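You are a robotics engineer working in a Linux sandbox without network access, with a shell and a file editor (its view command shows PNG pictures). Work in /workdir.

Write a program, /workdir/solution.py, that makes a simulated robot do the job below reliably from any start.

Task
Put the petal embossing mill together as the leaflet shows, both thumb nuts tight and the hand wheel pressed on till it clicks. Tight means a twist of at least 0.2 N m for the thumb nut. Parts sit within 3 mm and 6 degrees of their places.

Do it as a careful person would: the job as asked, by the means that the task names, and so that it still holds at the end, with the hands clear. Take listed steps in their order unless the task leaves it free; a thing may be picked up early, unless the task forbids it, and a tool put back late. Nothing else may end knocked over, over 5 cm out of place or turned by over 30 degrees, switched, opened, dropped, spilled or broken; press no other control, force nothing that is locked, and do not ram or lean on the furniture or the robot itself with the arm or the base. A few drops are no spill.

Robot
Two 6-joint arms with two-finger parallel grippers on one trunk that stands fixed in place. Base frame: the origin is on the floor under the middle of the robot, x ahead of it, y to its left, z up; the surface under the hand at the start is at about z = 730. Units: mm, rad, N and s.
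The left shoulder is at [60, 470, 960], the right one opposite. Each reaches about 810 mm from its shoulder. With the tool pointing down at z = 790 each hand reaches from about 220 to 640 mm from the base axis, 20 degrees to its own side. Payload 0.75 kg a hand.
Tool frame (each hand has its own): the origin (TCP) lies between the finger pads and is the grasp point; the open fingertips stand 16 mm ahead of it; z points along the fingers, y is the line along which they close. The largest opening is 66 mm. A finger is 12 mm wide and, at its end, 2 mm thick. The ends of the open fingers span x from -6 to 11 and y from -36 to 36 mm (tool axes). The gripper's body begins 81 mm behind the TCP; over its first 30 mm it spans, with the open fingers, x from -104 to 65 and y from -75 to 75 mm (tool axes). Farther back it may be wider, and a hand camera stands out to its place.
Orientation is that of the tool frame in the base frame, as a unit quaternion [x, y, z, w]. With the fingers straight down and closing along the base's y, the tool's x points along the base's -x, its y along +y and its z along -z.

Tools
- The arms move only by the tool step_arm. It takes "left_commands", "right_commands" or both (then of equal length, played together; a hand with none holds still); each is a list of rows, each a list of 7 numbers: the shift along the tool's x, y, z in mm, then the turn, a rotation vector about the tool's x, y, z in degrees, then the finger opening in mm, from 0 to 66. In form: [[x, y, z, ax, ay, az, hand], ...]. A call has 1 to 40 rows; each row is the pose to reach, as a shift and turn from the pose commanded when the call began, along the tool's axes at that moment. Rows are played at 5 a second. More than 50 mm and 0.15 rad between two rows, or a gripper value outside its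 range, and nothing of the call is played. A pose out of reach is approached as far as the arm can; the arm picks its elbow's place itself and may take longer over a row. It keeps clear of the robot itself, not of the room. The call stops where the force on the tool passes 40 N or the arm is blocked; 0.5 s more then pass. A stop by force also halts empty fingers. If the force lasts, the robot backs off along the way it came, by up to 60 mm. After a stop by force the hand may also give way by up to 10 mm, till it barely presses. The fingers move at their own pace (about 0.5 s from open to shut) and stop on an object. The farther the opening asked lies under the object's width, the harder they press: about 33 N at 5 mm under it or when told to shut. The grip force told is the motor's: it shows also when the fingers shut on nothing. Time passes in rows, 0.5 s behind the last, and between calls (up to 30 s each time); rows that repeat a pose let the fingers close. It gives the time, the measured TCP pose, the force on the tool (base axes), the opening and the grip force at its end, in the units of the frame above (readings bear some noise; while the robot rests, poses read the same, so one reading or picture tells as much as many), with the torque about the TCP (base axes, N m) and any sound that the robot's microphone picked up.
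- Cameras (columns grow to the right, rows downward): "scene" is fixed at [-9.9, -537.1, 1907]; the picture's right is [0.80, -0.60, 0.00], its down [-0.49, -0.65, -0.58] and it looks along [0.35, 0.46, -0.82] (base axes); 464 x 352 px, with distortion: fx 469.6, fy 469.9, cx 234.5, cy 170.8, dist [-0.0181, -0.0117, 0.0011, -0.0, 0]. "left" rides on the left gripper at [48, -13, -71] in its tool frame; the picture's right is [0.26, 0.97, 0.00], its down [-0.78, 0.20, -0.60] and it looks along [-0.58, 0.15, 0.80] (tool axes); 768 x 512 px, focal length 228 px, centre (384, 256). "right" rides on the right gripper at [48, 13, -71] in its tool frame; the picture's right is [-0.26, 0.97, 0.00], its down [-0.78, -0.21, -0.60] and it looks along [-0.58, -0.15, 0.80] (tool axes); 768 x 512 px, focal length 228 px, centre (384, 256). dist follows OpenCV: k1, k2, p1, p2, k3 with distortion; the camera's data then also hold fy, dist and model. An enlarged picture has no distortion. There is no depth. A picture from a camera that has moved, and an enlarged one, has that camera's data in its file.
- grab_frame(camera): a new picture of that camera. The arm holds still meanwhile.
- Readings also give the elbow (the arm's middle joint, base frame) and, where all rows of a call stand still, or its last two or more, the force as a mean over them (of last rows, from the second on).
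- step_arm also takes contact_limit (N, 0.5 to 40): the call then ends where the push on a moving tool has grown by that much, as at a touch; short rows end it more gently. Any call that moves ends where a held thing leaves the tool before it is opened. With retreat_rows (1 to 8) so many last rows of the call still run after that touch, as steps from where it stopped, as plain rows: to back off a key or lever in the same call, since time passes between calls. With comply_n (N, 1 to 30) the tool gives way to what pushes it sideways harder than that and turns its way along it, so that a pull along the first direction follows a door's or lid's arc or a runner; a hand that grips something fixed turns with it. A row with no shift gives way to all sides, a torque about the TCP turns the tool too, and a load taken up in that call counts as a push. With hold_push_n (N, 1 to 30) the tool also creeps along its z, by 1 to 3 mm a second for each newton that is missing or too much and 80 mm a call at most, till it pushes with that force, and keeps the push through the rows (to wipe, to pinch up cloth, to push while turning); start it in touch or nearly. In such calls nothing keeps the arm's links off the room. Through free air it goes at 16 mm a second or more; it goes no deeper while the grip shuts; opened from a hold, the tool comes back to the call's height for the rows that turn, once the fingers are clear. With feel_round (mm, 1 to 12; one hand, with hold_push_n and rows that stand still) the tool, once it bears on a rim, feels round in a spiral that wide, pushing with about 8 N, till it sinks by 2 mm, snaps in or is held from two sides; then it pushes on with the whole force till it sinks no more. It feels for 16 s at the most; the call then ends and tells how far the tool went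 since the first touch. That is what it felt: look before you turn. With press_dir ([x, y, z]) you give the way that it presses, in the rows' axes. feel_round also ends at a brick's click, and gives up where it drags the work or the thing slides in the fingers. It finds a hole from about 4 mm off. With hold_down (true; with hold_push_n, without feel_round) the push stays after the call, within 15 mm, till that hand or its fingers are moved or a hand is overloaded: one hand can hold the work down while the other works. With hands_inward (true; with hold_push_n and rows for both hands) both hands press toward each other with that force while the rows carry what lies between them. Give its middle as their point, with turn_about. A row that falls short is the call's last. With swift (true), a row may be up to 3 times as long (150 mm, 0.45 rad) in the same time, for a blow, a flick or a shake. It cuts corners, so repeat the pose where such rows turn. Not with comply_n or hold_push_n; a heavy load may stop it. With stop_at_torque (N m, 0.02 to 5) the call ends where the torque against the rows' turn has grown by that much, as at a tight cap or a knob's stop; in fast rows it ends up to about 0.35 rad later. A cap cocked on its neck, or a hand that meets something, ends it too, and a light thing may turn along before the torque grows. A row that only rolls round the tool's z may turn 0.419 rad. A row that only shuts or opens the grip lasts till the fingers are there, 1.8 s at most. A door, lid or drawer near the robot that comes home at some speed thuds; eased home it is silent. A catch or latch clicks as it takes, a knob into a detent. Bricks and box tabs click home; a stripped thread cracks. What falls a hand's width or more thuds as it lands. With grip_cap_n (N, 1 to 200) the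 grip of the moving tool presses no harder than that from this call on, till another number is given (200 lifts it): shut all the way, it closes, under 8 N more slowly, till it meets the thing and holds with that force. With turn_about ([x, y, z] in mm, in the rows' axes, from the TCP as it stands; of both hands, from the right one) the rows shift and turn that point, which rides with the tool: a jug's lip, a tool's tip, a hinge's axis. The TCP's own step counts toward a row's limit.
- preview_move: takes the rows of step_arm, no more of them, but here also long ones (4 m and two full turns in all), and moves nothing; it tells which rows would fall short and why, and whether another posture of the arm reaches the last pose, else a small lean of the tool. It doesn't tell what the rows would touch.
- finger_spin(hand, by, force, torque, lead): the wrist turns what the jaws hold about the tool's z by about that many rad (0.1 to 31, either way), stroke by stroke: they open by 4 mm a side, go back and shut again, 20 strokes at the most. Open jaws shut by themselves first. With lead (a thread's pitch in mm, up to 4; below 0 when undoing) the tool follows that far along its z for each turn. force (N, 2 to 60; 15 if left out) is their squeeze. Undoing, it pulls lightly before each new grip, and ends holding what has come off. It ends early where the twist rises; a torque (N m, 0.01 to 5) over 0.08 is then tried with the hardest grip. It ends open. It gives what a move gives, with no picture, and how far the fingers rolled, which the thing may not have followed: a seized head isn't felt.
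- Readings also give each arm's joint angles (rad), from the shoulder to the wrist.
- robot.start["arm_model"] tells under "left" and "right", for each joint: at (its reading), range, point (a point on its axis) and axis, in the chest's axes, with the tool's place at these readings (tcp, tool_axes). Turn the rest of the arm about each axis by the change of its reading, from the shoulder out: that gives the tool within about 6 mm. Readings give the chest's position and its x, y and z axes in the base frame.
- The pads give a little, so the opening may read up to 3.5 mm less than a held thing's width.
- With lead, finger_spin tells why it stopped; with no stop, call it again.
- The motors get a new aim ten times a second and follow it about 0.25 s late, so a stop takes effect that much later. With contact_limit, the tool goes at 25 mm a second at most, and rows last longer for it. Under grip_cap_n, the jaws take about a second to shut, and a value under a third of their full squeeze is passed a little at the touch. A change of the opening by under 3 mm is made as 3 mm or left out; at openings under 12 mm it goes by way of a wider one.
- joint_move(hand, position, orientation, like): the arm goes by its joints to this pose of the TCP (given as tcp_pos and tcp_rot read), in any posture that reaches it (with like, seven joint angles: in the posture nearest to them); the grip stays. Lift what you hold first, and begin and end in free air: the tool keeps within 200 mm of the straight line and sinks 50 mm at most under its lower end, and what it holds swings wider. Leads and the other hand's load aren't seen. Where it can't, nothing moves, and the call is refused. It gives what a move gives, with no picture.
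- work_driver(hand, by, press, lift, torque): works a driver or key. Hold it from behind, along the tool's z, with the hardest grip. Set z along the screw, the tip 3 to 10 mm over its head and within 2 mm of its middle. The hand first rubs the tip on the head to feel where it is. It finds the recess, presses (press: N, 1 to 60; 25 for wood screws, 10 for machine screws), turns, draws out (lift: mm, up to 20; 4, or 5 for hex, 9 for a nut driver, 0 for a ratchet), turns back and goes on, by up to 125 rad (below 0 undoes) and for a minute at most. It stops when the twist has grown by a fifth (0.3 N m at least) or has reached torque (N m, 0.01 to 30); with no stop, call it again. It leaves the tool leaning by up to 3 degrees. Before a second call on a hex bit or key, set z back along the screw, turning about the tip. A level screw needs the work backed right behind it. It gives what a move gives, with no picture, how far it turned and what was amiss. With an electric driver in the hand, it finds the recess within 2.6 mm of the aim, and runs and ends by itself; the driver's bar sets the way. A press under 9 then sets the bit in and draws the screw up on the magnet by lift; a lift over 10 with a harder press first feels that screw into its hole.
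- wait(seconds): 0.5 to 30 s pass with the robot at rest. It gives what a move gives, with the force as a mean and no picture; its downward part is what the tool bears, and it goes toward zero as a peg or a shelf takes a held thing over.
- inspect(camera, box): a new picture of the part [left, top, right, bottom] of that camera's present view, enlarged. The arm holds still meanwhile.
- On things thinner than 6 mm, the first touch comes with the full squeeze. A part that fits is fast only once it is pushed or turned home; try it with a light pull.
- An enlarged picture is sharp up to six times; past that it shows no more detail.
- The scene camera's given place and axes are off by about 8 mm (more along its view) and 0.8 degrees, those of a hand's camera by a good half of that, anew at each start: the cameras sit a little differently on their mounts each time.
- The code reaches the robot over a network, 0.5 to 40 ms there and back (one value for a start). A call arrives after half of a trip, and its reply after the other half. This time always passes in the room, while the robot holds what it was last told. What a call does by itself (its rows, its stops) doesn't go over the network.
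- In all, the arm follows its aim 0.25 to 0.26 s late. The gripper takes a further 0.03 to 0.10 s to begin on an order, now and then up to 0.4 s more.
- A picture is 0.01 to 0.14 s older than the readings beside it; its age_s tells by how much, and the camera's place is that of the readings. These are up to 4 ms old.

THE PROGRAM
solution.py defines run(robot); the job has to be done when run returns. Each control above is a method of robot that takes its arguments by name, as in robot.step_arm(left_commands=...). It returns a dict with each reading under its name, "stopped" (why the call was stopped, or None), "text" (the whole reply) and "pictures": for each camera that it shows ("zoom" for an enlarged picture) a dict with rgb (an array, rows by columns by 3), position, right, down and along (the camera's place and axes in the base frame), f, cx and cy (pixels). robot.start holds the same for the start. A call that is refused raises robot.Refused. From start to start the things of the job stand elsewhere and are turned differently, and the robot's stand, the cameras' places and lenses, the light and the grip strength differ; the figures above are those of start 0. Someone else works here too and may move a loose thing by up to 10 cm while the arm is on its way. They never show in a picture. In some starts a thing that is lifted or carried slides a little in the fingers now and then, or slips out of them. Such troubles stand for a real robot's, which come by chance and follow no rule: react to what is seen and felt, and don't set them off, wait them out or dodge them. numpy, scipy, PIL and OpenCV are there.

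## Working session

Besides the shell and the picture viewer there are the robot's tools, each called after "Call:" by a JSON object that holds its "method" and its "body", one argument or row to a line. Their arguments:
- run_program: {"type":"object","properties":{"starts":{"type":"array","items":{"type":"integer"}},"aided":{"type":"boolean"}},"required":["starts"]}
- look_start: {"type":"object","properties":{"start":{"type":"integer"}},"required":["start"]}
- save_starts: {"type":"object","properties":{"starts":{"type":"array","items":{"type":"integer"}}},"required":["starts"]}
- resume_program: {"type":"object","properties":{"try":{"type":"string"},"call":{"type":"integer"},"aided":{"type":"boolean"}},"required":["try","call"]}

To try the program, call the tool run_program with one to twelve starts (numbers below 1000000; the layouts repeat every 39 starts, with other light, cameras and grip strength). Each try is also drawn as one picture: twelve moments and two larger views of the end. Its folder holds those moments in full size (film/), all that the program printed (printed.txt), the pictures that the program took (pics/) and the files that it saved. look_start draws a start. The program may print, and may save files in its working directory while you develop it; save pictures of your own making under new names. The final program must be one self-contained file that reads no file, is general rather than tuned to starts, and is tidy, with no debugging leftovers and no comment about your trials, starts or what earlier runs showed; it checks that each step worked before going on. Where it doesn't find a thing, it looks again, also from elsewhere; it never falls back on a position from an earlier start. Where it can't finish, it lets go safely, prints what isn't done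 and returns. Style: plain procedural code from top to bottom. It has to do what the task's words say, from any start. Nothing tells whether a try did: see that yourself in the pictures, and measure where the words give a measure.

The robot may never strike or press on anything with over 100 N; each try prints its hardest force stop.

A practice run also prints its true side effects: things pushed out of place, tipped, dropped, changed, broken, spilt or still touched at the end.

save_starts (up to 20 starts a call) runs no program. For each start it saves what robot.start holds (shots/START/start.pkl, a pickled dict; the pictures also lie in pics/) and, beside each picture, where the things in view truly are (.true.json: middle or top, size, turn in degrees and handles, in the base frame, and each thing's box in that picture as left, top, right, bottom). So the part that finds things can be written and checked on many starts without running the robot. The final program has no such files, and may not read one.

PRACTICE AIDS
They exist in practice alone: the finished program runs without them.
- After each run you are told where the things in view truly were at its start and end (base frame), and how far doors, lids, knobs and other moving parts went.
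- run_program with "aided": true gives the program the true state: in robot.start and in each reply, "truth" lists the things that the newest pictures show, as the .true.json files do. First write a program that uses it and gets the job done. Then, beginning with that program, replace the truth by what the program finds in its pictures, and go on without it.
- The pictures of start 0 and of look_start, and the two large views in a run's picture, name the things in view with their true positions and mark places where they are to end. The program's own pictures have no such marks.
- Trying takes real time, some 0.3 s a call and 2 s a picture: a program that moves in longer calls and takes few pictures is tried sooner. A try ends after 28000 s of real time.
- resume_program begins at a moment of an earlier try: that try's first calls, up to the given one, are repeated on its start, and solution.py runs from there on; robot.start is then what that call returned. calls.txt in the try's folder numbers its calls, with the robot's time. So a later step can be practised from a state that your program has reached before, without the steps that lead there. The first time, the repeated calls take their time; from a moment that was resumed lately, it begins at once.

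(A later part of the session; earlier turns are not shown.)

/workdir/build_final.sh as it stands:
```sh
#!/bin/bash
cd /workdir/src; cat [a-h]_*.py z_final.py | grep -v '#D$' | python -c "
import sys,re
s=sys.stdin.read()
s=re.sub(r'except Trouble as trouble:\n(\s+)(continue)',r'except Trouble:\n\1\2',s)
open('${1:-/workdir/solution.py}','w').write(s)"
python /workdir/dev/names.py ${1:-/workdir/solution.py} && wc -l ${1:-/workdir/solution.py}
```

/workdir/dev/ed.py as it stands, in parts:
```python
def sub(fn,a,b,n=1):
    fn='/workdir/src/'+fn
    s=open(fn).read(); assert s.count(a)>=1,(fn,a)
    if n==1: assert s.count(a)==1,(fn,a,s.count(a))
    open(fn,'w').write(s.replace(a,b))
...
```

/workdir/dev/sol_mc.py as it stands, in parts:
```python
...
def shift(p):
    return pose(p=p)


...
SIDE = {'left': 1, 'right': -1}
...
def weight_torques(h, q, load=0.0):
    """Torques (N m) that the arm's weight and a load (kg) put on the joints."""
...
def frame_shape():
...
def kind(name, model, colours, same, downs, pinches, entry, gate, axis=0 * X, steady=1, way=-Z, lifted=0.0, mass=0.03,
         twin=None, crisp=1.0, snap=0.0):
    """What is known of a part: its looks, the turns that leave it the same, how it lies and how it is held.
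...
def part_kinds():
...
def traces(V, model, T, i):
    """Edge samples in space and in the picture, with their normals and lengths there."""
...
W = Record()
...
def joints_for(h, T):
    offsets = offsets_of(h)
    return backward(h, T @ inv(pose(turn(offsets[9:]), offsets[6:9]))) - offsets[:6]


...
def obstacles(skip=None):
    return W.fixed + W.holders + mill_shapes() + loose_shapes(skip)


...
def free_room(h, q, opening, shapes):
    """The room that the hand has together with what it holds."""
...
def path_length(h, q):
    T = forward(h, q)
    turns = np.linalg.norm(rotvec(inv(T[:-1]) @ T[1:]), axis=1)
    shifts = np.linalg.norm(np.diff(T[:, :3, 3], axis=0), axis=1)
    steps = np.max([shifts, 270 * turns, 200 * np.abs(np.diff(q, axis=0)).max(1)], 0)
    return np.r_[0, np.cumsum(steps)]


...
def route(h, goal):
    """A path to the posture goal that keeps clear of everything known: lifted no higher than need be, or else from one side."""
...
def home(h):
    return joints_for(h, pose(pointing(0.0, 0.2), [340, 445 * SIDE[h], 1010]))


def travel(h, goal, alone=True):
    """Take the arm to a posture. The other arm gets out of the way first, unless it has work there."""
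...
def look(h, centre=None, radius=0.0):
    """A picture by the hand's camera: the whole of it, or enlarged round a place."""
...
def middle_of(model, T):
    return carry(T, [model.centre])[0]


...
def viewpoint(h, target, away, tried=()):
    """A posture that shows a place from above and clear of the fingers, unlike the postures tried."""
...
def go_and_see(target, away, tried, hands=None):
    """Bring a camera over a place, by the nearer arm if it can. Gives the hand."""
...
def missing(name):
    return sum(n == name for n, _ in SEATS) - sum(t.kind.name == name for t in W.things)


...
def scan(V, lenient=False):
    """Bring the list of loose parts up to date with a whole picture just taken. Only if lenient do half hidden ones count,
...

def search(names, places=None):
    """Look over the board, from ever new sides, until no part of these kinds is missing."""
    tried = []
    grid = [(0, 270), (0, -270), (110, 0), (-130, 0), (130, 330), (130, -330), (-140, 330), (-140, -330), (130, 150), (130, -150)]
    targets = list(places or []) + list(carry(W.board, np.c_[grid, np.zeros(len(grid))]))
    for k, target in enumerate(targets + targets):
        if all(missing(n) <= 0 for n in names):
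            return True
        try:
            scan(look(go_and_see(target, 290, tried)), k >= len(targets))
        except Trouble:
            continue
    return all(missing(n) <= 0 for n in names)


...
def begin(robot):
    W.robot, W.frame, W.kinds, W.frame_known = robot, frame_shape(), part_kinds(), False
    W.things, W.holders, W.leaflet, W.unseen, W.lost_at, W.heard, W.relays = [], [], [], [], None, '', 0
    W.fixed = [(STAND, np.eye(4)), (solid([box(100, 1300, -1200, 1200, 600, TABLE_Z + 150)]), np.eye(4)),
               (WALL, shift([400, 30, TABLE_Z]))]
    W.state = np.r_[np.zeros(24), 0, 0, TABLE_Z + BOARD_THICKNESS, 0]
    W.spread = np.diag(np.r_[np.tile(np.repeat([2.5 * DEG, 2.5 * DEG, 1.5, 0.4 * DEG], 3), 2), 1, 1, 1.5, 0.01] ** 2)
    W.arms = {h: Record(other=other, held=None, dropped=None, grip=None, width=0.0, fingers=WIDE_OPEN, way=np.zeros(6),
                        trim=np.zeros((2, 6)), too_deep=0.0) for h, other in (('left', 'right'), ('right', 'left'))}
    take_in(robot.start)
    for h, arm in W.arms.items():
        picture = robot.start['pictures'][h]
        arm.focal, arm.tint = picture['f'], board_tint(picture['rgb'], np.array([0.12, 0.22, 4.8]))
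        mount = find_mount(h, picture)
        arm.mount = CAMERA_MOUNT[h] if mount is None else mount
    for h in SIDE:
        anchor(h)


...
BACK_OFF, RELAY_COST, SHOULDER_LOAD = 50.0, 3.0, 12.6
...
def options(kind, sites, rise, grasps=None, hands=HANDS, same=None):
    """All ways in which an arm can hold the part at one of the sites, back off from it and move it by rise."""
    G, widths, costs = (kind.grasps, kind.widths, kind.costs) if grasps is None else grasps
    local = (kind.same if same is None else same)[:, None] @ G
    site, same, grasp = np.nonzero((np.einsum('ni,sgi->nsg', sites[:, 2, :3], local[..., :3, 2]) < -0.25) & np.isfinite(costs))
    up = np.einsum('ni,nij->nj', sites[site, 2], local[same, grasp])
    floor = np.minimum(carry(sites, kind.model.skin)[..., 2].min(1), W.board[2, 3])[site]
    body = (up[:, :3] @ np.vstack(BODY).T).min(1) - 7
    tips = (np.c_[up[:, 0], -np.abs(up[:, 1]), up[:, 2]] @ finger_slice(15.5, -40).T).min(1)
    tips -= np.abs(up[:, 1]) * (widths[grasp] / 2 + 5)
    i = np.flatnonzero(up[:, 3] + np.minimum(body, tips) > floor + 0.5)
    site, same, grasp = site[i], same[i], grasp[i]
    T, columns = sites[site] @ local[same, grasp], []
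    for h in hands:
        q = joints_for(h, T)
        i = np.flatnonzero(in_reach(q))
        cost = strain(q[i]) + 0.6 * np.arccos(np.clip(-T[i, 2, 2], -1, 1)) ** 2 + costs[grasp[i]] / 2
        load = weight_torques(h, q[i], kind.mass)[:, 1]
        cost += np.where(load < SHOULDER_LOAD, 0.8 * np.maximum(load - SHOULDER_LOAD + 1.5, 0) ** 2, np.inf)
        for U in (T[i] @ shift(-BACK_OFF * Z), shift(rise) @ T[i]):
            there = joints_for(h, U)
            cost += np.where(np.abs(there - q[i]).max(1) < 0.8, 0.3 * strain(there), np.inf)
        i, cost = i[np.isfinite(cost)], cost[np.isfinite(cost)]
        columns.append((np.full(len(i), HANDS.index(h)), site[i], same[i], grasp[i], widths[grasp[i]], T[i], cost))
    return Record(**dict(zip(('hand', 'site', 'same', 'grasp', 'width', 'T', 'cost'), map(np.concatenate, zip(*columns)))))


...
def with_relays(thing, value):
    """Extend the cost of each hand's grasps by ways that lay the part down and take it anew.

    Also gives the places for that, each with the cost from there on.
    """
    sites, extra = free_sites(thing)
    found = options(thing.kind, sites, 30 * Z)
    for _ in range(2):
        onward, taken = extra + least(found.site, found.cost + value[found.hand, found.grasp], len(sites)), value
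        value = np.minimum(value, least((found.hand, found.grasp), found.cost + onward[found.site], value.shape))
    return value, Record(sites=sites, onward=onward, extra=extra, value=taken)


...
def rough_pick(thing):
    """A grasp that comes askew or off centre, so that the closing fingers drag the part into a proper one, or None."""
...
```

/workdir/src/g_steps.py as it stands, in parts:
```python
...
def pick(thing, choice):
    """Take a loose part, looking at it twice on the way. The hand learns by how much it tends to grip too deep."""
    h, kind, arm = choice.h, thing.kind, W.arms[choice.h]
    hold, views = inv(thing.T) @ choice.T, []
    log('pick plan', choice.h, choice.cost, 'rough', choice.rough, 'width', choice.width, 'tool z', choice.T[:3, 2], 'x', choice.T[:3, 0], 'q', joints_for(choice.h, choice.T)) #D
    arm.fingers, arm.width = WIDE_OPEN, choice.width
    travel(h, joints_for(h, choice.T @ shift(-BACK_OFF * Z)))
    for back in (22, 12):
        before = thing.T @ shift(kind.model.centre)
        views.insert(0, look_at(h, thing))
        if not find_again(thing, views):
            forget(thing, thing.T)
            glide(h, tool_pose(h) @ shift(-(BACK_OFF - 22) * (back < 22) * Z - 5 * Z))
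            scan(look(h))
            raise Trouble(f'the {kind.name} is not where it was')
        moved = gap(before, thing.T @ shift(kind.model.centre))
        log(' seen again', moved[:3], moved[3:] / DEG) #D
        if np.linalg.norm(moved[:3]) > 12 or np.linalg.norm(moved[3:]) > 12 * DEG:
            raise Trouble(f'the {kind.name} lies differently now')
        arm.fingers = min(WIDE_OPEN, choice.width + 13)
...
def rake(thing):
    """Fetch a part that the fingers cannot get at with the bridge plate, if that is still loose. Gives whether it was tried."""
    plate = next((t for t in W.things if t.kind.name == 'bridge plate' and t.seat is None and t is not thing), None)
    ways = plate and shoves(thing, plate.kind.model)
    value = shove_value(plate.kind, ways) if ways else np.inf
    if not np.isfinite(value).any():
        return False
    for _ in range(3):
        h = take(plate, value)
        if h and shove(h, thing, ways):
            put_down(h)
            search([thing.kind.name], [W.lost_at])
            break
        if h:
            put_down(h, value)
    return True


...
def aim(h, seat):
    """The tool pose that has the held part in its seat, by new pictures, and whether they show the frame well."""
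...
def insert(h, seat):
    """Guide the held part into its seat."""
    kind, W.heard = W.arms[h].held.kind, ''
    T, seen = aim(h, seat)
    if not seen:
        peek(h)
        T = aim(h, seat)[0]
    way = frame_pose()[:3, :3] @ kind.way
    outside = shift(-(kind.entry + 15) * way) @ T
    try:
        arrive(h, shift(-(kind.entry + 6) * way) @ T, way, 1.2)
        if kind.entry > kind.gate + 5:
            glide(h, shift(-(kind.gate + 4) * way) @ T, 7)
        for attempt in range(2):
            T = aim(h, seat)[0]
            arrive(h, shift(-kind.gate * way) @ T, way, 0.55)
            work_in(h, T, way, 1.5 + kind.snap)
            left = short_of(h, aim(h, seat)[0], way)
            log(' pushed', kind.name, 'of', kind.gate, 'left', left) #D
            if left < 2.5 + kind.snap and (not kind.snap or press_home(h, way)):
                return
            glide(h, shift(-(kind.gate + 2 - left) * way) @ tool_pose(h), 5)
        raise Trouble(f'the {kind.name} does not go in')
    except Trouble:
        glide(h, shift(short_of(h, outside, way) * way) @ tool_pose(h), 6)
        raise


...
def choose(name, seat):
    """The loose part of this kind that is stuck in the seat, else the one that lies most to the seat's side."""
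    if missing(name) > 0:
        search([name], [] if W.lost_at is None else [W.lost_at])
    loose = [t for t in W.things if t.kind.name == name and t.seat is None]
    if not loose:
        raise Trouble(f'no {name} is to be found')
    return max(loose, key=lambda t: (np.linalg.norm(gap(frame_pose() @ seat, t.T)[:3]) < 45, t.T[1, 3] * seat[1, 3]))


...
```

View /workdir/runs/045_start340/film/06_244s.png

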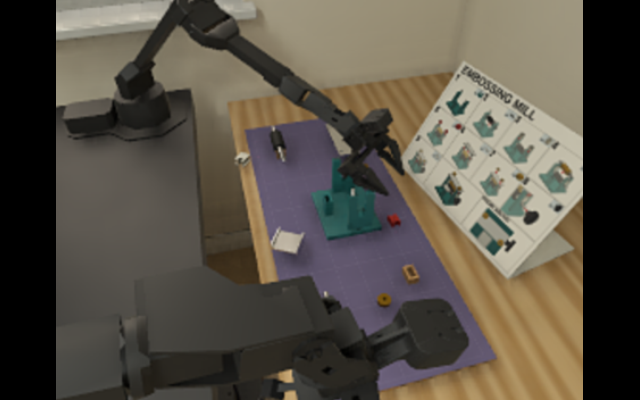

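```bash
cd /workdir; grep -n "search(" src/[a-h]_*.py; grep -n "def sweep" -A22 src/c_vision.py | grep -n "points"; python3 - <<'EOF'
import sys; sys.path.insert(0,'/workdir/dev')
from ed import *
sub('e_world.py','''def search(names, places=None):
    """Look over the board, from ever new sides, until no part of these kinds is missing."""''','''def search(names):
    """Look where a part was last lost, then over the board from ever new sides, until no part of these kinds is missing."""''')
sub('e_world.py','targets = list(places or []) + list(','targets = [W.lost_at] * (W.lost_at is not None) + list(')
sub('e_world.py','''        if all(missing(n) <= 0 for n in names):
            return True
        try:
            scan(look(go_and_see(target, 290''','''        if all(missing(n) <= 0 for n in names):
            break
        try:
            scan(look(go_and_see(target, 290''')
sub('e_world.py','''            continue
    return all(missing(n) <= 0 for n in names)
''','''            continue
''')
sub('e_world.py','trim=np.zeros((2, 6)), too_deep=0.0) for h, other in','trim=np.zeros((2, 6)), too_deep=0.0, balked=[]) for h, other in')
sub('g_steps.py','search([thing.kind.name], [W.lost_at])','search([thing.kind.name])')
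sub('g_steps.py','''    if missing(name) > 0:
        search([name], [] if W.lost_at is None else [W.lost_at])
''','''    search([name])
''')
sub('g_steps.py','''    plate = next((t for t in W.things if t.kind.name == 'bridge plate' and t.seat''','''    search(['bridge plate'])
    plate = next((t for t in W.things if t.kind.name == 'bridge plate' and t.seat''')
sub('g_steps.py','''    travel(h, joints_for(h, choice.T @ shift(-BACK_OFF * Z)))
    for back in (22, 12):''','''    try:
        travel(h, joints_for(h, choice.T @ shift(-BACK_OFF * Z)))
    except Trouble:
        arm.balked.append(joints_for(h, choice.T))
        raise
    for back in (22, 12):''')
sub('g_steps.py','''        for attempt in range(2):
            T = aim(h, seat)[0]''','''        for _ in range(2):
            T = aim(h, seat)[0]''')
sub('f_plan.py','''    """All ways in which an arm can hold the part at one of the sites, back off from it and move it by rise."""''','''    """All ways in which an arm can hold the part at one of the sites, back off from it and move it by rise.

    Postures like one that the arm has failed to get to cost extra.
    """''')
sub('f_plan.py','''        load = weight_torques(h, q[i], kind.mass)[:, 1]
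''','''        cost += sum(8 * (np.abs(q[i] - other)[:, :5].max(1) < 0.45) for other in W.arms[h].balked)
        load = weight_torques(h, q[i], kind.mass)[:, 1]
''')
EOF
grep -n "def sweep" -A24 src/c_vision.py; ./build_final.sh /workdir/dev/sol_mc.py; awk 'length>130' dev/sol_mc.py
```

```text
src/e_world.py:378:def search(names, places=None):
src/e_world.py:412:    search(W.kinds)
src/g_steps.py:171:            search([thing.kind.name], [W.lost_at])
src/g_steps.py:426:        search([name], [] if W.lost_at is None else [W.lost_at])
8:124-        points, x, pixels, n, length = traces(V, model, T, i)
117:def sweep(V, model, poses, reach, others, keep=3):
118-    """Slide each pose over the picture by up to reach mm; gives the poses that match best."""
119-    found, scale = [], None
120-    for T in poses:
121-        i = visible(V, model, T, others, 350)
122-        if len(i) < 12:
123-            continue
124-        points, x, pixels, n, length = traces(V, model, T, i)
125-        middle = x.mean(0)
126-        scale = scale or int(np.clip(round(max(reach, 6) * V.f / middle[2] / 11), 1, 8))
127-        maps, steps = edge_maps(V, scale), min(int(reach * V.f / middle[2] / scale) + 1, 20)
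128-        s = np.arange(-steps, steps + 1)
129-        j = np.searchsorted(np.cumsum(length), np.linspace(0, length.sum(), 150, endpoint=False))
130-        direction = np.round(np.arctan2(n[j, 1], n[j, 0]) * 12 / np.pi).astype(int) % 12
131-        u, v = np.round((pixels[j] + 0.5) / scale + 0.5).astype(int).T[:, :, None, None]
132-        votes = maps[direction[:, None, None], np.clip(v + s[:, None], 0, maps.shape[1] - 1),
133-                     np.clip(u + s, 0, maps.shape[2] - 1)].mean(0)
134-        for row, column in np.argwhere((votes == cv2.dilate(votes, np.ones((5, 5)))) & (votes > 0.88 * votes.max()))[:3]:
135-            ray = unit(middle / middle[2] + np.array([s[column], s[row], 0]) * scale / V.f)
136-            found.append((votes[row, column], shift(V.camera[:3, :3] @ (ray * np.linalg.norm(middle) - middle)) @ T))
137-    return [T for _, T in sorted(found, key=lambda f: -f[0])[:keep]]
138-
139-
140-def silhouette(V, shapes, grow=0):
141-    mask = np.zeros(V.size[::-1], np.uint8)
unused points in sweep
attributes never set: set()
2178 /workdir/dev/sol_mc.py
```

```bash
cd /workdir; sed -i 's/        points, x, pixels, n, length = traces(V, model, T, i)\n        middle/XX/' src/c_vision.py; python3 - <<'EOF'
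import sys; sys.path.insert(0,'/workdir/dev')
from ed import *
sub('c_vision.py','''        points, x, pixels, n, length = traces(V, model, T, i)
        middle''','''        _, x, pixels, n, length = traces(V, model, T, i)
        middle''')
EOF
./build_final.sh /workdir/dev/sol_mc.py; cat > /tmp/a340.py <<'EOF'
import sys
sys.argv=['x','0']
exec(open('/workdir/dev/t_all.py').read().split("files={}")[0])
np.set_printoptions(precision=2,suppress=True,linewidth=170)
kinds=part_kinds()
vars(W).update(pickle.load(open('/workdir/runs/044_start262/state_0.pkl','rb'))['W']); W.frame,W.kinds,W.relays,W.lost_at=frame_shape(),kinds,0,None
for t in W.things: t.made_way_for=None; t.kind=kinds[t.kind.name]
for a in W.arms.values(): a.balked=[]; a.fingers=66; a.opening=66
feed=[t for t in W.things if t.kind.name=='feed table'][0]; feed.T[:2,3]=349.7,-1.9
W.things=[t for t in W.things if t.kind.name!='bridge plate']
blk=min([t for t in W.things if t.kind.name=='pressure block'],key=lambda t:t.T[1,3])
for k in range(4):
    c=rough_pick(blk); h=c.h; q=joints_for(h,c.T); print(h,c.cost,q)
    for o in SIDE: W.arms[o].q=home(o)
    tried=[]; v=viewpoint(h,middle_of(blk.kind.model,blk.T),250); W.arms[h].q=v if v is not None else home(h); print(' from',W.arms[h].q)
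    try:
        p=route(h,joints_for(h,c.T@shift(-BACK_OFF*Z))); print(' len',path_length(h,p)[-1],'min q2',p[:,2].min(),'min q4',p[:,4].min(),'room',free_room(h,p,66,obstacles()).min(),'leaf',free_room(h,p,66,W.leaflet).min()); print(p[::len(p)//6])
    except Trouble as e: print(e)
    W.arms[h].balked.append(q)
EOF
time python3 /tmp/a340.py
```

```text
attributes never set: set()
2178 /workdir/dev/sol_mc.py
right 30.239191209923277 [ 0.67  1.18  0.85  0.79  0.32 -0.96]
 from [0.68 0.76 1.03 0.21 0.83 1.85]
 len 717.5022747827941 min q2 0.8654605016795411 min q4 0.2589438440383262 room 1.730362487185951 leaf 25.0
[[ 0.68  0.76  1.03  0.21  0.83  1.85]
 [ 0.68  0.75  0.97  0.3   0.85  1.35]
 [ 0.67  0.73  0.9   0.4   0.87  0.82]
 [ 0.66  0.74  0.92  0.5   0.78  0.29]
 [ 0.66  0.77  1.04  0.62  0.6  -0.24]
 [ 0.65  0.8   1.15  0.73  0.41 -0.77]
 [ 0.65  0.93  1.19  1.1   0.28 -1.3 ]]
left 34.8029208418926 [ 0.65  1.12  0.93  0.53  0.4  -0.69]
 from [0.62 0.69 1.17 0.23 0.8  1.79]
 len 1028.8329268104328 min q2 0.52 min q4 0.33566969880856923 room -11.520196498265136 leaf 25.0
[[ 0.62  0.69  1.17  0.23  0.8   1.79]
 [ 0.62  0.78  0.68  0.18  1.42  1.93]
 [ 0.63  0.81  0.52  0.19  1.58  1.56]
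 [ 0.63  0.81  0.52  0.22  1.51  0.94]
 [ 0.63  0.74  0.71  0.25  1.21  0.32]
 [ 0.63  0.66  0.92  0.27  0.87 -0.3 ]]
left 35.21311224647778 [ 0.7   1.11  0.94  0.08  0.32 -0.1 ]
 from [0.62 0.69 1.17 0.23 0.8  1.79]
 len 782.2954949636452 min q2 0.9803246113008004 min q4 0.23207840331720928 room -8.040491399504958 leaf 25.0
[[ 0.62  0.69  1.17  0.23  0.8   1.79]
 [ 0.64  0.68  1.13  0.19  0.8   1.43]
 [ 0.65  0.67  1.08  0.14  0.79  1.04]
 [ 0.67  0.66  1.04  0.1   0.78  0.66]
 [ 0.68  0.65  1.01  0.06  0.77  0.28]
 [ 0.69  0.66  1.01  0.04  0.7  -0.06]
 [ 0.69  0.86  1.2   0.11  0.32 -0.14]]
right 38.23919120992328 [ 0.67  1.18  0.85  0.79  0.32 -0.96]
 from [0.68 0.76 1.03 0.21 0.83 1.85]
 len 717.5022747827941 min q2 0.8654605016795411 min q4 0.2589438440383262 room 1.730362487185951 leaf 25.0
[[ 0.68  0.76  1.03  0.21  0.83  1.85]
 [ 0.68  0.75  0.97  0.3   0.85  1.35]
 [ 0.67  0.73  0.9   0.4   0.87  0.82]
 [ 0.66  0.74  0.92  0.5   0.78  0.29]
 [ 0.66  0.77  1.04  0.62  0.6  -0.24]
 [ 0.65  0.8   1.15  0.73  0.41 -0.77]
 [ 0.65  0.93  1.19  1.1   0.28 -1.3 ]]
real	0m15.863s
user	0m29.516s
sys	0m1.130s
```

```bash
cd /workdir; ./build_final.sh; cmp solution.py dev/sol_mc.py; grep -n "#D\|log(\|show(\|open(\|pickle" solution.py; sed -n '/^def make_room/,$p' solution.py
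```

```text
attributes never set: set()
2178 /workdir/solution.py
566:    light = np.log(cv2.GaussianBlur(rgb.astype(np.float32), (0, 0), 0.8) + 6)
def make_room():
    """Before the mill grows, bring the parts that it would hem in out into the open, the easiest first."""
    for _ in range(ATTEMPTS):
        try:
            if holding():
                put_down(holding())
            hemmed_in = [t for t in W.things if not t.kind.lifted and late_pick(t, t.T, []) is None]
            if not hemmed_in:
                break
            thing = min(hemmed_in, key=lambda t: (rough_pick(t) or Record(cost=np.inf)).cost)
            value, W.relays = seat_value(thing.kind, shift(dict(SEATS)[thing.kind.name])), 0
            h = take(thing, value)
            if h:
                put_down(h, value)
        except Trouble as trouble:
            recover(trouble)


def mount(name, seat):
    """Put one part in its seat, trying again after a trouble."""
    thing, troubles, W.relays = None, 0, 0
    for _ in range(3 * ATTEMPTS):
        try:
            thing = thing or put_in(name, seat)
            if thing:
                thing.seat = tighten(thing, seat) if name == 'thumb nut' else seat
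                return
        except Trouble as trouble:
            troubles += 1
            if troubles == ATTEMPTS:
                raise
            recover(trouble)
    raise Trouble(f'no grasp brings the {name} to its place')


def clear_hands():
    """Lay down what is still held, at worst on the spot, and take both hands away from the work."""
    for h in sorted(SIDE, key=lambda h: W.arms[h].held is None):
        for attempt in range(6):
            try:
                if W.arms[h].held and attempt < 2:
                    put_down(h)
                if W.arms[h].held:
                    set_down(h, 250 if attempt < 4 else 1)
                travel(h, home(h), alone=False)
                break
            except Trouble as trouble:
                recover(trouble)


def run(robot):
    done = 0
    begin(robot)
    try:
        survey()
        make_room()
        for name, place in SEATS:
            mount(name, shift(place))
            done += 1
        print('The mill is put together.')
    except Trouble as trouble:
        print(f'Stopped, as {trouble}. Not done: {", ".join(name for name, _ in SEATS[done:])}.')
    finally:
        clear_hands()
```

Call:
{"method": "run_program", "body": {
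  "starts": [379,374,354,362,365,369,381,388,357,353,367,376]
}}

```text
start 379: the program ran to its end; ended at 1771 s after 1037 calls; force stops 0; side effects: none; picture: runs/046_start379/film.png
truly, at the start (base frame, mm): rubber roller middle [390.0, 360.0, 763.0], turned 135.0 degrees; brass vein roller middle [390.0, -210.0, 763.0], turned 177.0 degrees; bearing block middle [289.0, 347.0, 739.0], turned -86.0 degrees; pressure block middle [634.0, 350.0, 747.0], turned 115.0 degrees; bearing block middle [339.0, -202.0, 755.0], turned -111.0 degrees; pressure block middle [594.0, 20.0, 747.0], turned 5.0 degrees; bridge plate middle [570.0, 350.0, 753.0], turned -90.0 degrees; feed table middle [527.0, -84.0, 761.0], turned 88.0 degrees; thumb nut middle [587.0, 217.0, 746.0], turned -29.0 degrees; thumb nut middle [497.0, -174.0, 746.0], turned 122.0 degrees; hand wheel middle [550.0, -256.0, 773.0], turned 90.0 degrees; mill frame middle [496.0, 80.0, 806.0], turned -90.0 degrees; purple craft board middle [480.0, 80.0, 751.0], turned -90.0 degrees
truly, at the end (base frame, mm): rubber roller middle [510.0, 71.0, 797.0], turned 1.0 degrees; brass vein roller middle [511.0, 79.0, 833.0], turned 179.0 degrees; bearing block middle [510.0, 141.0, 822.0], turned -89.0 degrees; pressure block middle [510.0, 141.0, 846.0], turned 91.0 degrees; bearing block middle [512.0, 18.0, 822.0], turned -89.0 degrees; pressure block middle [511.0, 18.0, 846.0], turned -89.0 degrees; bridge plate middle [510.0, 79.0, 859.0], turned 91.0 degrees; feed table middle [454.0, 79.0, 801.0], turned -90.0 degrees; thumb nut middle [529.0, 142.0, 870.0], turned -45.0 degrees; thumb nut middle [492.0, 18.0, 870.0], turned 72.0 degrees; hand wheel middle [511.0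, -12.0, 797.0], turned 1.0 degrees; teal painting shirt middle [572.0, -679.0, 762.0], its own corners (two of the hem, then the upper outer ends) [[651.0, -675.0, 731.0], [579.0, -683.0, 731.0], [523.0, -581.0, 731.0], [627.0, -756.0, 731.0]], the middle of its top edge [488.0, -657.0, 735.0], 20% lying open
The mill is put together.

start 374: the program ran to its end; ended at 1500 s after 1014 calls; force stops 0; side effects: none; picture: runs/046_start374/film.png
truly, at the start (base frame, mm): rubber roller middle [440.0, 310.0, 763.0], turned 139.0 degrees; brass vein roller middle [440.0, -260.0, 763.0], turned -178.0 degrees; bearing block middle [516.0, 339.0, 755.0], turned 52.0 degrees; pressure block middle [372.0, 157.0, 747.0], turned -58.0 degrees; bearing block middle [452.0, -136.0, 755.0], turned -134.0 degrees; pressure block middle [718.0, -290.0, 739.0], turned -50.0 degrees; bridge plate middle [620.0, 300.0, 753.0], turned -90.0 degrees; feed table middle [651.0, -87.0, 761.0], turned -3.0 degrees; thumb nut middle [353.0, 220.0, 742.0], turned -104.0 degrees; thumb nut middle [679.0, 95.0, 746.0], turned -93.0 degrees; hand wheel middle [600.0, -306.0, 773.0], turned 90.0 degrees; mill frame middle [546.0, 30.0, 806.0], turned -90.0 degrees; purple craft board middle [530.0, 30.0, 751.0], turned -90.0 degrees
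truly, at the end (base frame, mm): rubber roller middle [562.0, 20.0, 797.0], turned -2.0 degrees; brass vein roller middle [563.0, 28.0, 833.0], turned -1.0 degrees; bearing block middle [564.0, 90.0, 822.0], turned 89.0 degrees; pressure block middle [564.0, 90.0, 846.0], turned 89.0 degrees; bearing block middle [561.0, -34.0, 822.0], turned 89.0 degrees; pressure block middle [561.0, -34.0, 846.0], turned -91.0 degrees; bridge plate middle [562.0, 28.0, 859.0], turned -92.0 degrees; feed table middle [506.0, 30.0, 801.0], turned 88.0 degrees; thumb nut middle [583.0, 90.0, 870.0], turned 15.0 degrees; thumb nut middle [542.0, -33.0, 870.0], turned -91.0 degrees; hand wheel middle [560.0, -63.0, 797.0], turned -2.0 degrees
Trying again, as the pressure block lies differently now.
Trying again, as the feed table is not where it was.
The mill is put together.

start 354: the program ran to its end; ended at 1176 s after 790 calls; force stops 0; side effects: none; picture: runs/046_start354/film.png
truly, at the start (base frame, mm): rubber roller middle [390.0, 310.0, 763.0], turned 125.0 degrees; brass vein roller middle [390.0, -260.0, 763.0], turned 173.0 degrees; bearing block middle [296.0, 37.0, 751.0], turned -57.0 degrees; pressure block middle [437.0, 404.0, 747.0], turned -14.0 degrees; bearing block middle [540.0, -368.0, 755.0], turned -18.0 degrees; pressure block middle [623.0, -80.0, 747.0], turned 99.0 degrees; bridge plate middle [570.0, 300.0, 753.0], turned -90.0 degrees; feed table middle [477.0, -255.0, 761.0], turned 9.0 degrees; thumb nut middle [485.0, -163.0, 746.0], turned 176.0 degrees; thumb nut middle [465.0, 144.0, 746.0], turned -178.0 degrees; hand wheel middle [550.0, -306.0, 773.0], turned 90.0 degrees; mill frame middle [496.0, 30.0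, 806.0], turned -90.0 degrees; purple craft board middle [480.0, 30.0, 751.0], turned -90.0 degrees
truly, at the end (base frame, mm): rubber roller middle [510.0, 22.0, 797.0], turned 1.0 degrees; brass vein roller middle [511.0, 30.0, 833.0], turned 0.0 degrees; bearing block middle [510.0, 93.0, 822.0], turned 91.0 degrees; pressure block middle [510.0, 93.0, 846.0], turned 90.0 degrees; bearing block middle [511.0, -31.0, 822.0], turned -89.0 degrees; pressure block middle [511.0, -31.0, 846.0], turned 91.0 degrees; bridge plate middle [511.0, 30.0, 859.0], turned -89.0 degrees; feed table middle [454.0, 30.0, 801.0], turned 91.0 degrees; thumb nut middle [492.0, -32.0, 870.0], turned 150.0 degrees; thumb nut middle [529.0, 93.0, 870.0], turned 139.0 degrees; hand wheel middle [511.0, -61.0, 797.0], turned 1.0 degrees; teal painting shirt middle [572.0, -729.0, 762.0], its own corners (two of the hem, then the upper outer ends) [[651.0, -725.0, 731.0], [579.0, -733.0, 731.0], [523.0, -631.0, 731.0], [627.0, -806.0, 731.0]], the middle of its top edge [488.0, -707.0, 735.0], 20% lying open
The mill is put together.

start 362: the program ran to its end; ended at 1229 s after 816 calls; force stops 0; side effects: none; picture: runs/046_start362/film.png
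truly, at the start (base frame, mm): rubber roller middle [390.0, 410.0, 763.0], turned 117.0 degrees; brass vein roller middle [390.0, -160.0, 763.0], turned 173.0 degrees; bearing block middle [482.0, 448.0, 755.0], turned 30.0 degrees; pressure block middle [383.0, 205.0, 747.0], turned -121.0 degrees; bearing block middle [621.0, -252.0, 755.0], turned -113.0 degrees; pressure block middle [549.0, -154.0, 747.0], turned -118.0 degrees; bridge plate middle [570.0, 400.0, 753.0], turned -90.0 degrees; feed table middle [347.0, 66.0, 761.0], turned -89.0 degrees; thumb nut middle [429.0, -21.0, 746.0], turned 168.0 degrees; thumb nut middle [511.0, 16.0, 746.0], turned -104.0 degrees; hand wheel middle [550.0, -206.0, 773.0], turned 90.0 degrees; mill frame middle [496.0, 130.0, 806.0], turned -90.0 degrees; purple craft board middle [480.0, 130.0, 751.0], turned -90.0 degrees
truly, at the end (base frame, mm): rubber roller middle [511.0, 121.0, 797.0], turned 1.0 degrees; brass vein roller middle [510.0, 129.0, 833.0], turned 1.0 degrees; bearing block middle [510.0, 192.0, 822.0], turned 91.0 degrees; pressure block middle [510.0, 192.0, 846.0], turned -89.0 degrees; bearing block middle [512.0, 68.0, 822.0], turned 91.0 degrees; pressure block middle [512.0, 68.0, 846.0], turned 91.0 degrees; bridge plate middle [511.0, 129.0, 859.0], turned -89.0 degrees; feed table middle [455.0, 129.0, 801.0], turned -89.0 degrees; thumb nut middle [529.0, 192.0, 870.0], turned 136.0 degrees; thumb nut middle [493.0, 68.0, 870.0], turned -151.0 degrees; hand wheel middle [512.0, 39.0, 797.0], turned 1.0 degrees; teal painting shirt middle [572.0, -629.0, 762.0], its own corners (two of the hem, then the upper outer ends) [[651.0, -625.0, 731.0], [579.0, -633.0, 731.0], [523.0,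 -531.0, 731.0], [627.0, -706.0, 731.0]], the middle of its top edge [488.0, -607.0, 735.0], 20% lying open; mill frame middle [497.0, 130.0, 806.0], turned -89.0 degrees; purple craft board middle [481.0, 129.0, 751.0], turned -90.0 degrees
Trying again, as the bearing block is not where it was.
The mill is put together.

start 365: the program ran to its end; ended at 1489 s after 1025 calls; force stops 2, the hardest at 40 N; side effects: none; picture: runs/046_start365/film.png
truly, at the start (base frame, mm): rubber roller middle [390.0, 310.0, 763.0], turned 126.0 degrees; brass vein roller middle [390.0, -260.0, 763.0], turned 180.0 degrees; bearing block middle [442.0, 325.0, 755.0], turned 72.0 degrees; pressure block middle [340.0, 94.0, 747.0], turned 47.0 degrees; bearing block middle [367.0, 149.0, 755.0], turned 18.0 degrees; pressure block middle [292.0, -226.0, 739.0], turned -37.0 degrees; bridge plate middle [570.0, 300.0, 753.0], turned -90.0 degrees; feed table middle [608.0, 77.0, 761.0], turned 79.0 degrees; thumb nut middle [341.0, -147.0, 746.0], turned 127.0 degrees; thumb nut middle [508.0, -135.0, 746.0], turned -147.0 degrees; hand wheel middle [550.0, -306.0, 773.0], turned 90.0 degrees; mill frame middle [496.0, 30.0, 806.0], turned -90.0 degrees; purple craft board middle [480.0, 30.0, 751.0], turned -90.0 degrees
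truly, at the end (base frame, mm): rubber roller middle [508.0, 20.0, 797.0], turned -1.0 degrees; brass vein roller middle [508.0, 29.0, 833.0], turned 0.0 degrees; bearing block middle [510.0, 91.0, 822.0], turned 89.0 degrees; pressure block middle [510.0, 91.0, 846.0], turned -91.0 degrees; bearing block middle [508.0, -32.0, 822.0], turned 89.0 degrees; pressure block middle [508.0, -32.0, 846.0], turned 89.0 degrees; bridge plate middle [509.0, 28.0, 859.0], turned -91.0 degrees; feed table middle [453.0, 31.0, 801.0], turned 89.0 degrees; thumb nut middle [489.0, -32.0, 870.0], turned -120.0 degrees; thumb nut middle [529.0, 91.0, 870.0], turned 118.0 degrees; hand wheel middle [507.0, -62.0, 797.0], turned -1.0 degrees; teal painting shirt middle [572.0, -729.0, 762.0], its own corners (two of the hem, then the upper outer ends) [[651.0, -725.0, 731.0], [579.0, -733.0, 731.0], [523.0, -631.0, 731.0], [627.0, -806.0, 731.0]], the middle of its top edge [488.0, -707.0, 735.0], 20% lying open
Trying again, as the feed table is not where it was.
Trying again, as the left arm was stopped: stopped (left hand): the force on the tool passed its limit at 40 N (the readings are from after the stop); the commanded pose is now the measured one.
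Trying again, as the left arm was stopped: stopped (left hand): the force on the tool passed its limit at 40 N (the readings are from after the stop); the commanded pose is now the measured one.
Trying again, as the right arm was stopped: stopped in row 6 (right hand): the held thing left the tool; the commanded pose is now the measured one.
Trying again, as the right arm was stopped: stopped in row 5 (right hand): the held thing left the tool; the commanded pose is now the measured one.
Trying again, as the feed table is not where it was.
The mill is put together.

start 369: the program ran to its end; ended at 1331 s after 855 calls; force stops 0; side effects: none; picture: runs/046_start369/film.png
truly, at the start (base frame, mm): rubber roller middle [390.0, 360.0, 763.0], turned 127.0 degrees; brass vein roller middle [390.0, -210.0, 763.0], turned 179.0 degrees; bearing block middle [329.0, 118.0, 755.0], turned 142.0 degrees; pressure block middle [340.0, 50.0, 747.0], turned -54.0 degrees; bearing block middle [526.0, -21.0, 755.0], turned 76.0 degrees; pressure block middle [500.0, -205.0, 747.0], turned -168.0 degrees; bridge plate middle [570.0, 350.0, 753.0], turned -90.0 degrees; feed table middle [629.0, 57.0, 761.0], turned 71.0 degrees; thumb nut middle [299.0, 237.0, 740.0], turned 111.0 degrees; thumb nut middle [344.0, -19.0, 746.0], turned 47.0 degrees; hand wheel middle [550.0, -256.0, 773.0], turned 90.0 degrees; mill frame middle [496.0, 80.0, 806.0], turned -90.0 degrees; purple craft board middle [480.0, 80.0, 751.0], turned -90.0 degrees
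truly, at the end (base frame, mm): rubber roller middle [511.0, 70.0, 797.0], turned 0.0 degrees; brass vein roller middle [511.0, 78.0, 833.0], turned 0.0 degrees; bearing block middle [512.0, 141.0, 822.0], turned -90.0 degrees; pressure block middle [512.0, 141.0, 846.0], turned -90.0 degrees; bearing block middle [511.0, 17.0, 822.0], turned 90.0 degrees; pressure block middle [511.0, 17.0, 846.0], turned -90.0 degrees; bridge plate middle [512.0, 78.0, 859.0], turned 90.0 degrees; feed table middle [455.0, 80.0, 801.0], turned 89.0 degrees; thumb nut middle [531.0, 141.0, 870.0], turned 151.0 degrees; thumb nut middle [492.0, 17.0, 870.0], turned 25.0 degrees; hand wheel middle [511.0, -12.0, 797.0], turned 0.0 degrees; teal painting shirt middle [572.0, -679.0, 762.0], its own corners (two of the hem, then the upper outer ends) [[651.0, -675.0, 731.0], [579.0, -683.0, 731.0], [523.0, -581.0, 731.0], [627.0, -756.0, 731.0]], the middle of its top edge [488.0, -657.0, 735.0], 20% lying open
Trying again, as the thumb nut is not where it was.
Trying again, as the thumb nut lies differently now.
Trying again, as the feed table is not where it was.
The mill is put together.

start 381: the program ran to its end; ended at 1352 s after 922 calls; force stops 0; side effects: none; picture: runs/046_start381/film.png
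truly, at the start (base frame, mm): rubber roller middle [440.0, 310.0, 763.0], turned 127.0 degrees; brass vein roller middle [440.0, -260.0, 763.0], turned 177.0 degrees; bearing block middle [373.0, 141.0, 755.0], turned -99.0 degrees; pressure block middle [440.0, 76.0, 747.0], turned -31.0 degrees; bearing block middle [687.0, -279.0, 755.0], turned -78.0 degrees; pressure block middle [486.0, -300.0, 747.0], turned 46.0 degrees; bridge plate middle [620.0, 300.0, 753.0], turned -90.0 degrees; feed table middle [660.0, 61.0, 761.0], turned 57.0 degrees; thumb nut middle [366.0, -45.0, 746.0], turned 56.0 degrees; thumb nut middle [570.0, -126.0, 746.0], turned -96.0 degrees; hand wheel middle [600.0, -306.0, 773.0], turned 90.0 degrees; mill frame middle [546.0, 30.0, 806.0], turned -90.0 degrees; purple craft board middle [530.0, 30.0, 751.0], turned -90.0 degrees
truly, at the end (base frame, mm): rubber roller middle [559.0, 19.0, 797.0], turned -2.0 degrees; brass vein roller middle [560.0, 27.0, 833.0], turned 178.0 degrees; bearing block middle [561.0, 90.0, 822.0], turned 88.0 degrees; pressure block middle [561.0, 90.0, 846.0], turned -92.0 degrees; bearing block middle [558.0, -34.0, 822.0], turned -92.0 degrees; pressure block middle [557.0, -34.0, 846.0], turned -92.0 degrees; bridge plate middle [559.0, 26.0, 859.0], turned -91.0 degrees; feed table middle [503.0, 29.0, 801.0], turned -92.0 degrees; thumb nut middle [580.0, 89.0, 870.0], turned 55.0 degrees; thumb nut middle [538.0, -34.0, 870.0], turned -155.0 degrees; hand wheel middle [557.0, -64.0, 797.0], turned -1.0 degrees
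Trying again, as the brass roller lies differently now.
Trying again, as the feed table is not where it was.
The mill is put together.

start 388: the program ran to its end; ended at 1525 s after 1014 calls; force stops 0; side effects: none; picture: runs/046_start388/film.png
truly, at the start (base frame, mm): rubber roller middle [440.0, 411.0, 763.0], turned 113.0 degrees; brass vein roller middle [440.0, -160.0, 763.0], turned 168.0 degrees; bearing block middle [648.0, 255.0, 755.0], turned -75.0 degrees; pressure block middle [343.0, 394.0, 739.0], turned 158.0 degrees; bearing block middle [365.0, -221.0, 755.0], turned -62.0 degrees; pressure block middle [370.0, -119.0, 747.0], turned 135.0 degrees; bridge plate middle [620.0, 400.0, 753.0], turned -90.0 degrees; feed table middle [546.0, -120.0, 761.0], turned -180.0 degrees; thumb nut middle [351.0, 324.0, 741.0], turned 73.0 degrees; thumb nut middle [373.0, -48.0, 746.0], turned -51.0 degrees; hand wheel middle [600.0, -206.0, 773.0], turned 90.0 degrees; mill frame middle [546.0, 130.0, 806.0], turned -90.0 degrees; purple craft board middle [530.0, 130.0, 751.0], turned -90.0 degrees
truly, at the end (base frame, mm): rubber roller middle [564.0, 119.0, 797.0], turned -1.0 degrees; brass vein roller middle [563.0, 127.0, 833.0], turned -1.0 degrees; bearing block middle [565.0, 189.0, 822.0], turned -91.0 degrees; pressure block middle [565.0, 189.0, 846.0], turned 89.0 degrees; bearing block middle [563.0, 66.0, 822.0], turned 89.0 degrees; bridge plate middle [564.0, 127.0, 859.0], turned -91.0 degrees; feed table middle [508.0, 128.0, 801.0], turned -91.0 degrees; thumb nut middle [583.0, 189.0, 870.0], turned 118.0 degrees; thumb nut middle [544.0, 66.0, 870.0], turned -82.0 degrees; hand wheel middle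 [563.0, 36.0, 797.0], turned -1.0 degrees; teal painting shirt middle [622.0, -629.0, 762.0], its own corners (two of the hem, then the upper outer ends) [[701.0, -624.0, 731.0], [629.0, -633.0, 731.0], [573.0, -531.0, 731.0], [677.0, -706.0, 731.0]], the middle of its top edge [538.0, -607.0, 735.0], 20% lying open
Trying again, as the thumb nut lies differently now.
The mill is put together.

start 357: the program ran to its end; ended at 1170 s after 742 calls; force stops 0; side effects: none; picture: runs/046_start357/film.png
truly, at the start (base frame, mm): rubber roller middle [340.0, 310.0, 763.0], turned 126.0 degrees; brass vein roller middle [340.0, -260.0, 763.0], turned 166.0 degrees; bearing block middle [345.0, -43.0, 755.0], turned 105.0 degrees; pressure block middle [298.0, 101.0, 747.0], turned -39.0 degrees; bearing block middle [596.0, -194.0, 755.0], turned -19.0 degrees; pressure block middle [480.0, -98.0, 747.0], turned -179.0 degrees; bridge plate middle [520.0, 300.0, 753.0], turned -90.0 degrees; feed table middle [580.0, -265.0, 761.0], turned -75.0 degrees; thumb nut middle [391.0, -82.0, 746.0], turned -8.0 degrees; thumb nut middle [350.0, -363.0, 746.0], turned 24.0 degrees; hand wheel middle [500.0, -306.0, 773.0], turned 90.0 degrees; mill frame middle [446.0, 30.0, 806.0], turned -90.0 degrees; purple craft board middle [430.0, 30.0, 751.0], turned -90.0 degrees
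truly, at the end (base frame, mm): rubber roller middle [459.0, 20.0, 797.0], turned 0.0 degrees; brass vein roller middle [459.0, 30.0, 833.0], turned 0.0 degrees; bearing block middle [460.0, 91.0, 822.0], turned 90.0 degrees; pressure block middle [460.0, 91.0, 846.0], turned -90.0 degrees; bearing block middle [459.0, -33.0, 822.0], turned -90.0 degrees; pressure block middle [459.0, -33.0, 846.0], turned 90.0 degrees; bridge plate middle [459.0, 28.0, 859.0], turned 89.0 degrees; feed table middle [403.0, 29.0, 801.0], turned -90.0 degrees; thumb nut middle [479.0, 91.0, 870.0], turned -123.0 degrees; hand wheel middle [459.0, -62.0, 797.0], turned 0.0 degrees; teal painting shirt middle [522.0, -729.0, 762.0], its own corners (two of the hem, then the upper outer ends) [[601.0, -725.0, 731.0], [529.0, -733.0, 731.0], [473.0, -631.0, 731.0], [577.0, -806.0, 731.0]], the middle of its top edge [438.0, -707.0, 735.0], 20% lying open
The mill is put together.

start 353: the program ran to its end; ended at 1278 s after 771 calls; force stops 0; side effects: none; picture: runs/046_start353/film.png
truly, at the start (base frame, mm): rubber roller middle [290.0, 311.0, 763.0], turned 138.0 degrees; brass vein roller middle [290.0, -260.0, 763.0], turned 178.0 degrees; bearing block middle [572.0, 13.0, 744.0], turned -97.0 degrees; pressure block middle [505.0, -7.0, 747.0], turned -61.0 degrees; bearing block middle [465.0, -366.0, 755.0], turned 74.0 degrees; pressure block middle [224.0, -100.0, 747.0], turned 75.0 degrees; bridge plate middle [470.0, 300.0, 753.0], turned -90.0 degrees; feed table middle [497.0, -200.0, 761.0], turned -56.0 degrees; thumb nut middle [356.0, 200.0, 746.0], turned 78.0 degrees; thumb nut middle [499.0, -53.0, 746.0], turned 109.0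 degrees; hand wheel middle [450.0, -306.0, 773.0], turned 90.0 degrees; mill frame middle [396.0, 30.0, 806.0], turned -90.0 degrees; purple craft board middle [380.0, 30.0, 751.0], turned -90.0 degrees; embossing mill leaflet middle [707.0, 79.0, 863.0], turned -99.0 degrees
truly, at the end (base frame, mm): rubber roller middle [410.0, 23.0, 797.0], turned 1.0 degrees; brass vein roller middle [410.0, 33.0, 833.0], turned 1.0 degrees; bearing block middle [409.0, 94.0, 822.0], turned -89.0 degrees; bearing block middle [412.0, -30.0, 822.0], turned -89.0 degrees; pressure block middle [412.0, -31.0, 846.0], turned -89.0 degrees; bridge plate middle [410.0, 31.0, 859.0], turned -89.0 degrees; feed table middle [354.0, 30.0, 801.0], turned -89.0 degrees; thumb nut middle [428.0, 94.0, 870.0], turned 31.0 degrees; thumb nut middle [392.0, -31.0, 870.0], turned -38.0 degrees; hand wheel middle [412.0, -60.0, 797.0], turned 1.0 degrees; teal painting shirt middle [472.0, -729.0, 762.0], its own corners (two of the hem, then the upper outer ends) [[551.0, -724.0, 731.0], [479.0, -733.0, 731.0], [423.0, -631.0, 731.0], [527.0, -806.0, 731.0]], the middle of its top edge [388.0, -707.0, 735.0], 20% lying open
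Trying again, as the left arm cannot reach there.
Trying again, as the left arm cannot move so: it found no way there; nothing moved.
Trying again, as the bearing block lies differently now.
Trying again, as the bearing block is not where it was.
The mill is put together.

start 367: the program ran to its end; ended at 1523 s after 929 calls; force stops 1, the hardest at 40 N; side effects: none; picture: runs/046_start367/film.png
truly, at the start (base frame, mm): rubber roller middle [290.0, 410.0, 763.0], turned 137.0 degrees; brass vein roller middle [290.0, -160.0, 763.0], turned 178.0 degrees; bearing block middle [375.0, 347.0, 755.0], turned 66.0 degrees; pressure block middle [536.0, 126.0, 747.0], turned 81.0 degrees; bearing block middle [330.0, 255.0, 755.0], turned -35.0 degrees; pressure block middle [200.0, 74.0, 744.0], turned -125.0 degrees; bridge plate middle [470.0, 400.0, 753.0], turned -90.0 degrees; feed table middle [531.0, -194.0, 761.0], turned -51.0 degrees; thumb nut middle [368.0, 461.0, 746.0], turned 124.0 degrees; thumb nut middle [428.0, -163.0, 746.0], turned 180.0 degrees; hand wheel middle [450.0, -206.0, 773.0], turned 90.0 degrees; mill frame middle [396.0, 130.0, 806.0], turned -90.0 degrees; purple craft board middle [380.0, 130.0, 751.0], turned -90.0 degrees
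truly, at the end (base frame, mm): rubber roller middle [394.0, 93.0, 797.0], turned 24.0 degrees; brass vein roller middle [389.0, 103.0, 833.0], turned 24.0 degrees; bearing block middle [365.0, 159.0, 822.0], turned 114.0 degrees; bearing block middle [415.0, 46.0, 822.0], turned 114.0 degrees; bridge plate middle [390.0, 101.0, 859.0], turned -66.0 degrees; feed table middle [532.0, -195.0, 761.0], turned -51.0 degrees; thumb nut middle [383.0, 167.0, 870.0], turned 81.0 degrees; thumb nut middle [398.0, 38.0, 870.0], turned -61.0 degrees; hand wheel middle [451.0, -208.0, 773.0], turned 90.0 degrees; teal painting shirt middle [472.0, -629.0, 762.0], its own corners (two of the hem, then the upper outer ends) [[551.0, -625.0, 731.0], [479.0, -633.0, 731.0], [423.0, -531.0, 731.0], [527.0, -706.0, 731.0]], the middle of its top edge [388.0, -607.0, 735.0], 20% lying open; purple craft board middle [381.0, 129.0, 751.0], turned -90.0 degrees; mill frame middle [377.0, 97.0, 806.0], turned -66.0 degrees
Trying again, as the thumb nut lies differently now.
Trying again, as the bearing block is not where it was.
Trying again, as the left arm was stopped: stopped in row 18 (left hand): the held thing left the tool; the commanded pose is now the measured one.
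Trying again, as the left arm was stopped: stopped in row 30 (left hand): the held thing left the tool; the commanded pose is now the measured one.
Trying again, as the thumb nut does not come tight.
Trying again, as the thumb nut does not come tight.
Trying again, as the thumb nut does not come tight.
Trying again, as the left arm was stopped: stopped in row 14 (left hand): the force on the tool passed its limit at 40 N (the readings are from after the stop); the commanded pose is now the measured one.
Trying again, as the thumb nut does not come tight.
Trying again, as the thumb nut does not come tight.
Trying again, as the thumb nut does not come tight.
Trying again, as the thumb nut does not come tight.
Trying again, as the thumb nut does not come tight.
Stopped, as the thumb nut does not come tight. Not done: thumb nut, hand wheel, feed table.

start 376: the program ran to its end; ended at 1299 s after 837 calls; force stops 0; side effects: none; picture: runs/046_start376/film.png
truly, at the start (base frame, mm): rubber roller middle [340.0, 310.0, 763.0], turned 122.0 degrees; brass vein roller middle [340.0, -260.0, 763.0], turned -178.0 degrees; bearing block middle [294.0, 373.0, 755.0], turned -156.0 degrees; pressure block middle [267.0, 328.0, 747.0], turned 8.0 degrees; bearing block middle [567.0, -266.0, 755.0], turned -44.0 degrees; pressure block middle [270.0, -114.0, 747.0], turned -38.0 degrees; bridge plate middle [520.0, 300.0, 753.0], turned -90.0 degrees; feed table middle [515.0, -128.0, 761.0], turned 41.0 degrees; thumb nut middle [402.0, 381.0, 746.0], turned 95.0 degrees; thumb nut middle [296.0, -229.0, 746.0], turned 1.0 degrees; hand wheel middle [500.0, -306.0, 773.0], turned 90.0 degrees; mill frame middle [446.0, 30.0, 806.0],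 turned -90.0 degrees; purple craft board middle [430.0, 30.0, 751.0], turned -90.0 degrees
truly, at the end (base frame, mm): rubber roller middle [463.0, 21.0, 797.0], turned -3.0 degrees; brass vein roller middle [464.0, 30.0, 833.0], turned -3.0 degrees; bearing block middle [466.0, 92.0, 822.0], turned -92.0 degrees; pressure block middle [467.0, 92.0, 846.0], turned -93.0 degrees; bearing block middle [461.0, -32.0, 822.0], turned -93.0 degrees; bridge plate middle [463.0, 29.0, 859.0], turned 87.0 degrees; feed table middle [408.0, 32.0, 801.0], turned 87.0 degrees; thumb nut middle [486.0, 91.0, 870.0], turned 29.0 degrees; thumb nut middle [442.0, -31.0, 870.0], turned -166.0 degrees; hand wheel middle [459.0, -61.0, 797.0], turned 177.0 degrees; teal painting shirt middle [522.0, -729.0, 762.0], its own corners (two of the hem, then the upper outer ends) [[601.0, -725.0, 731.0], [529.0, -733.0, 731.0], [473.0, -631.0, 731.0], [577.0, -806.0, 731.0]], the middle of its top edge [438.0, -707.0, 735.0], 20% lying open
Trying again, as the left arm was stopped: stopped in row 6 (left hand): the held thing left the tool; the commanded pose is now the measured one.
The mill is put together.
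```

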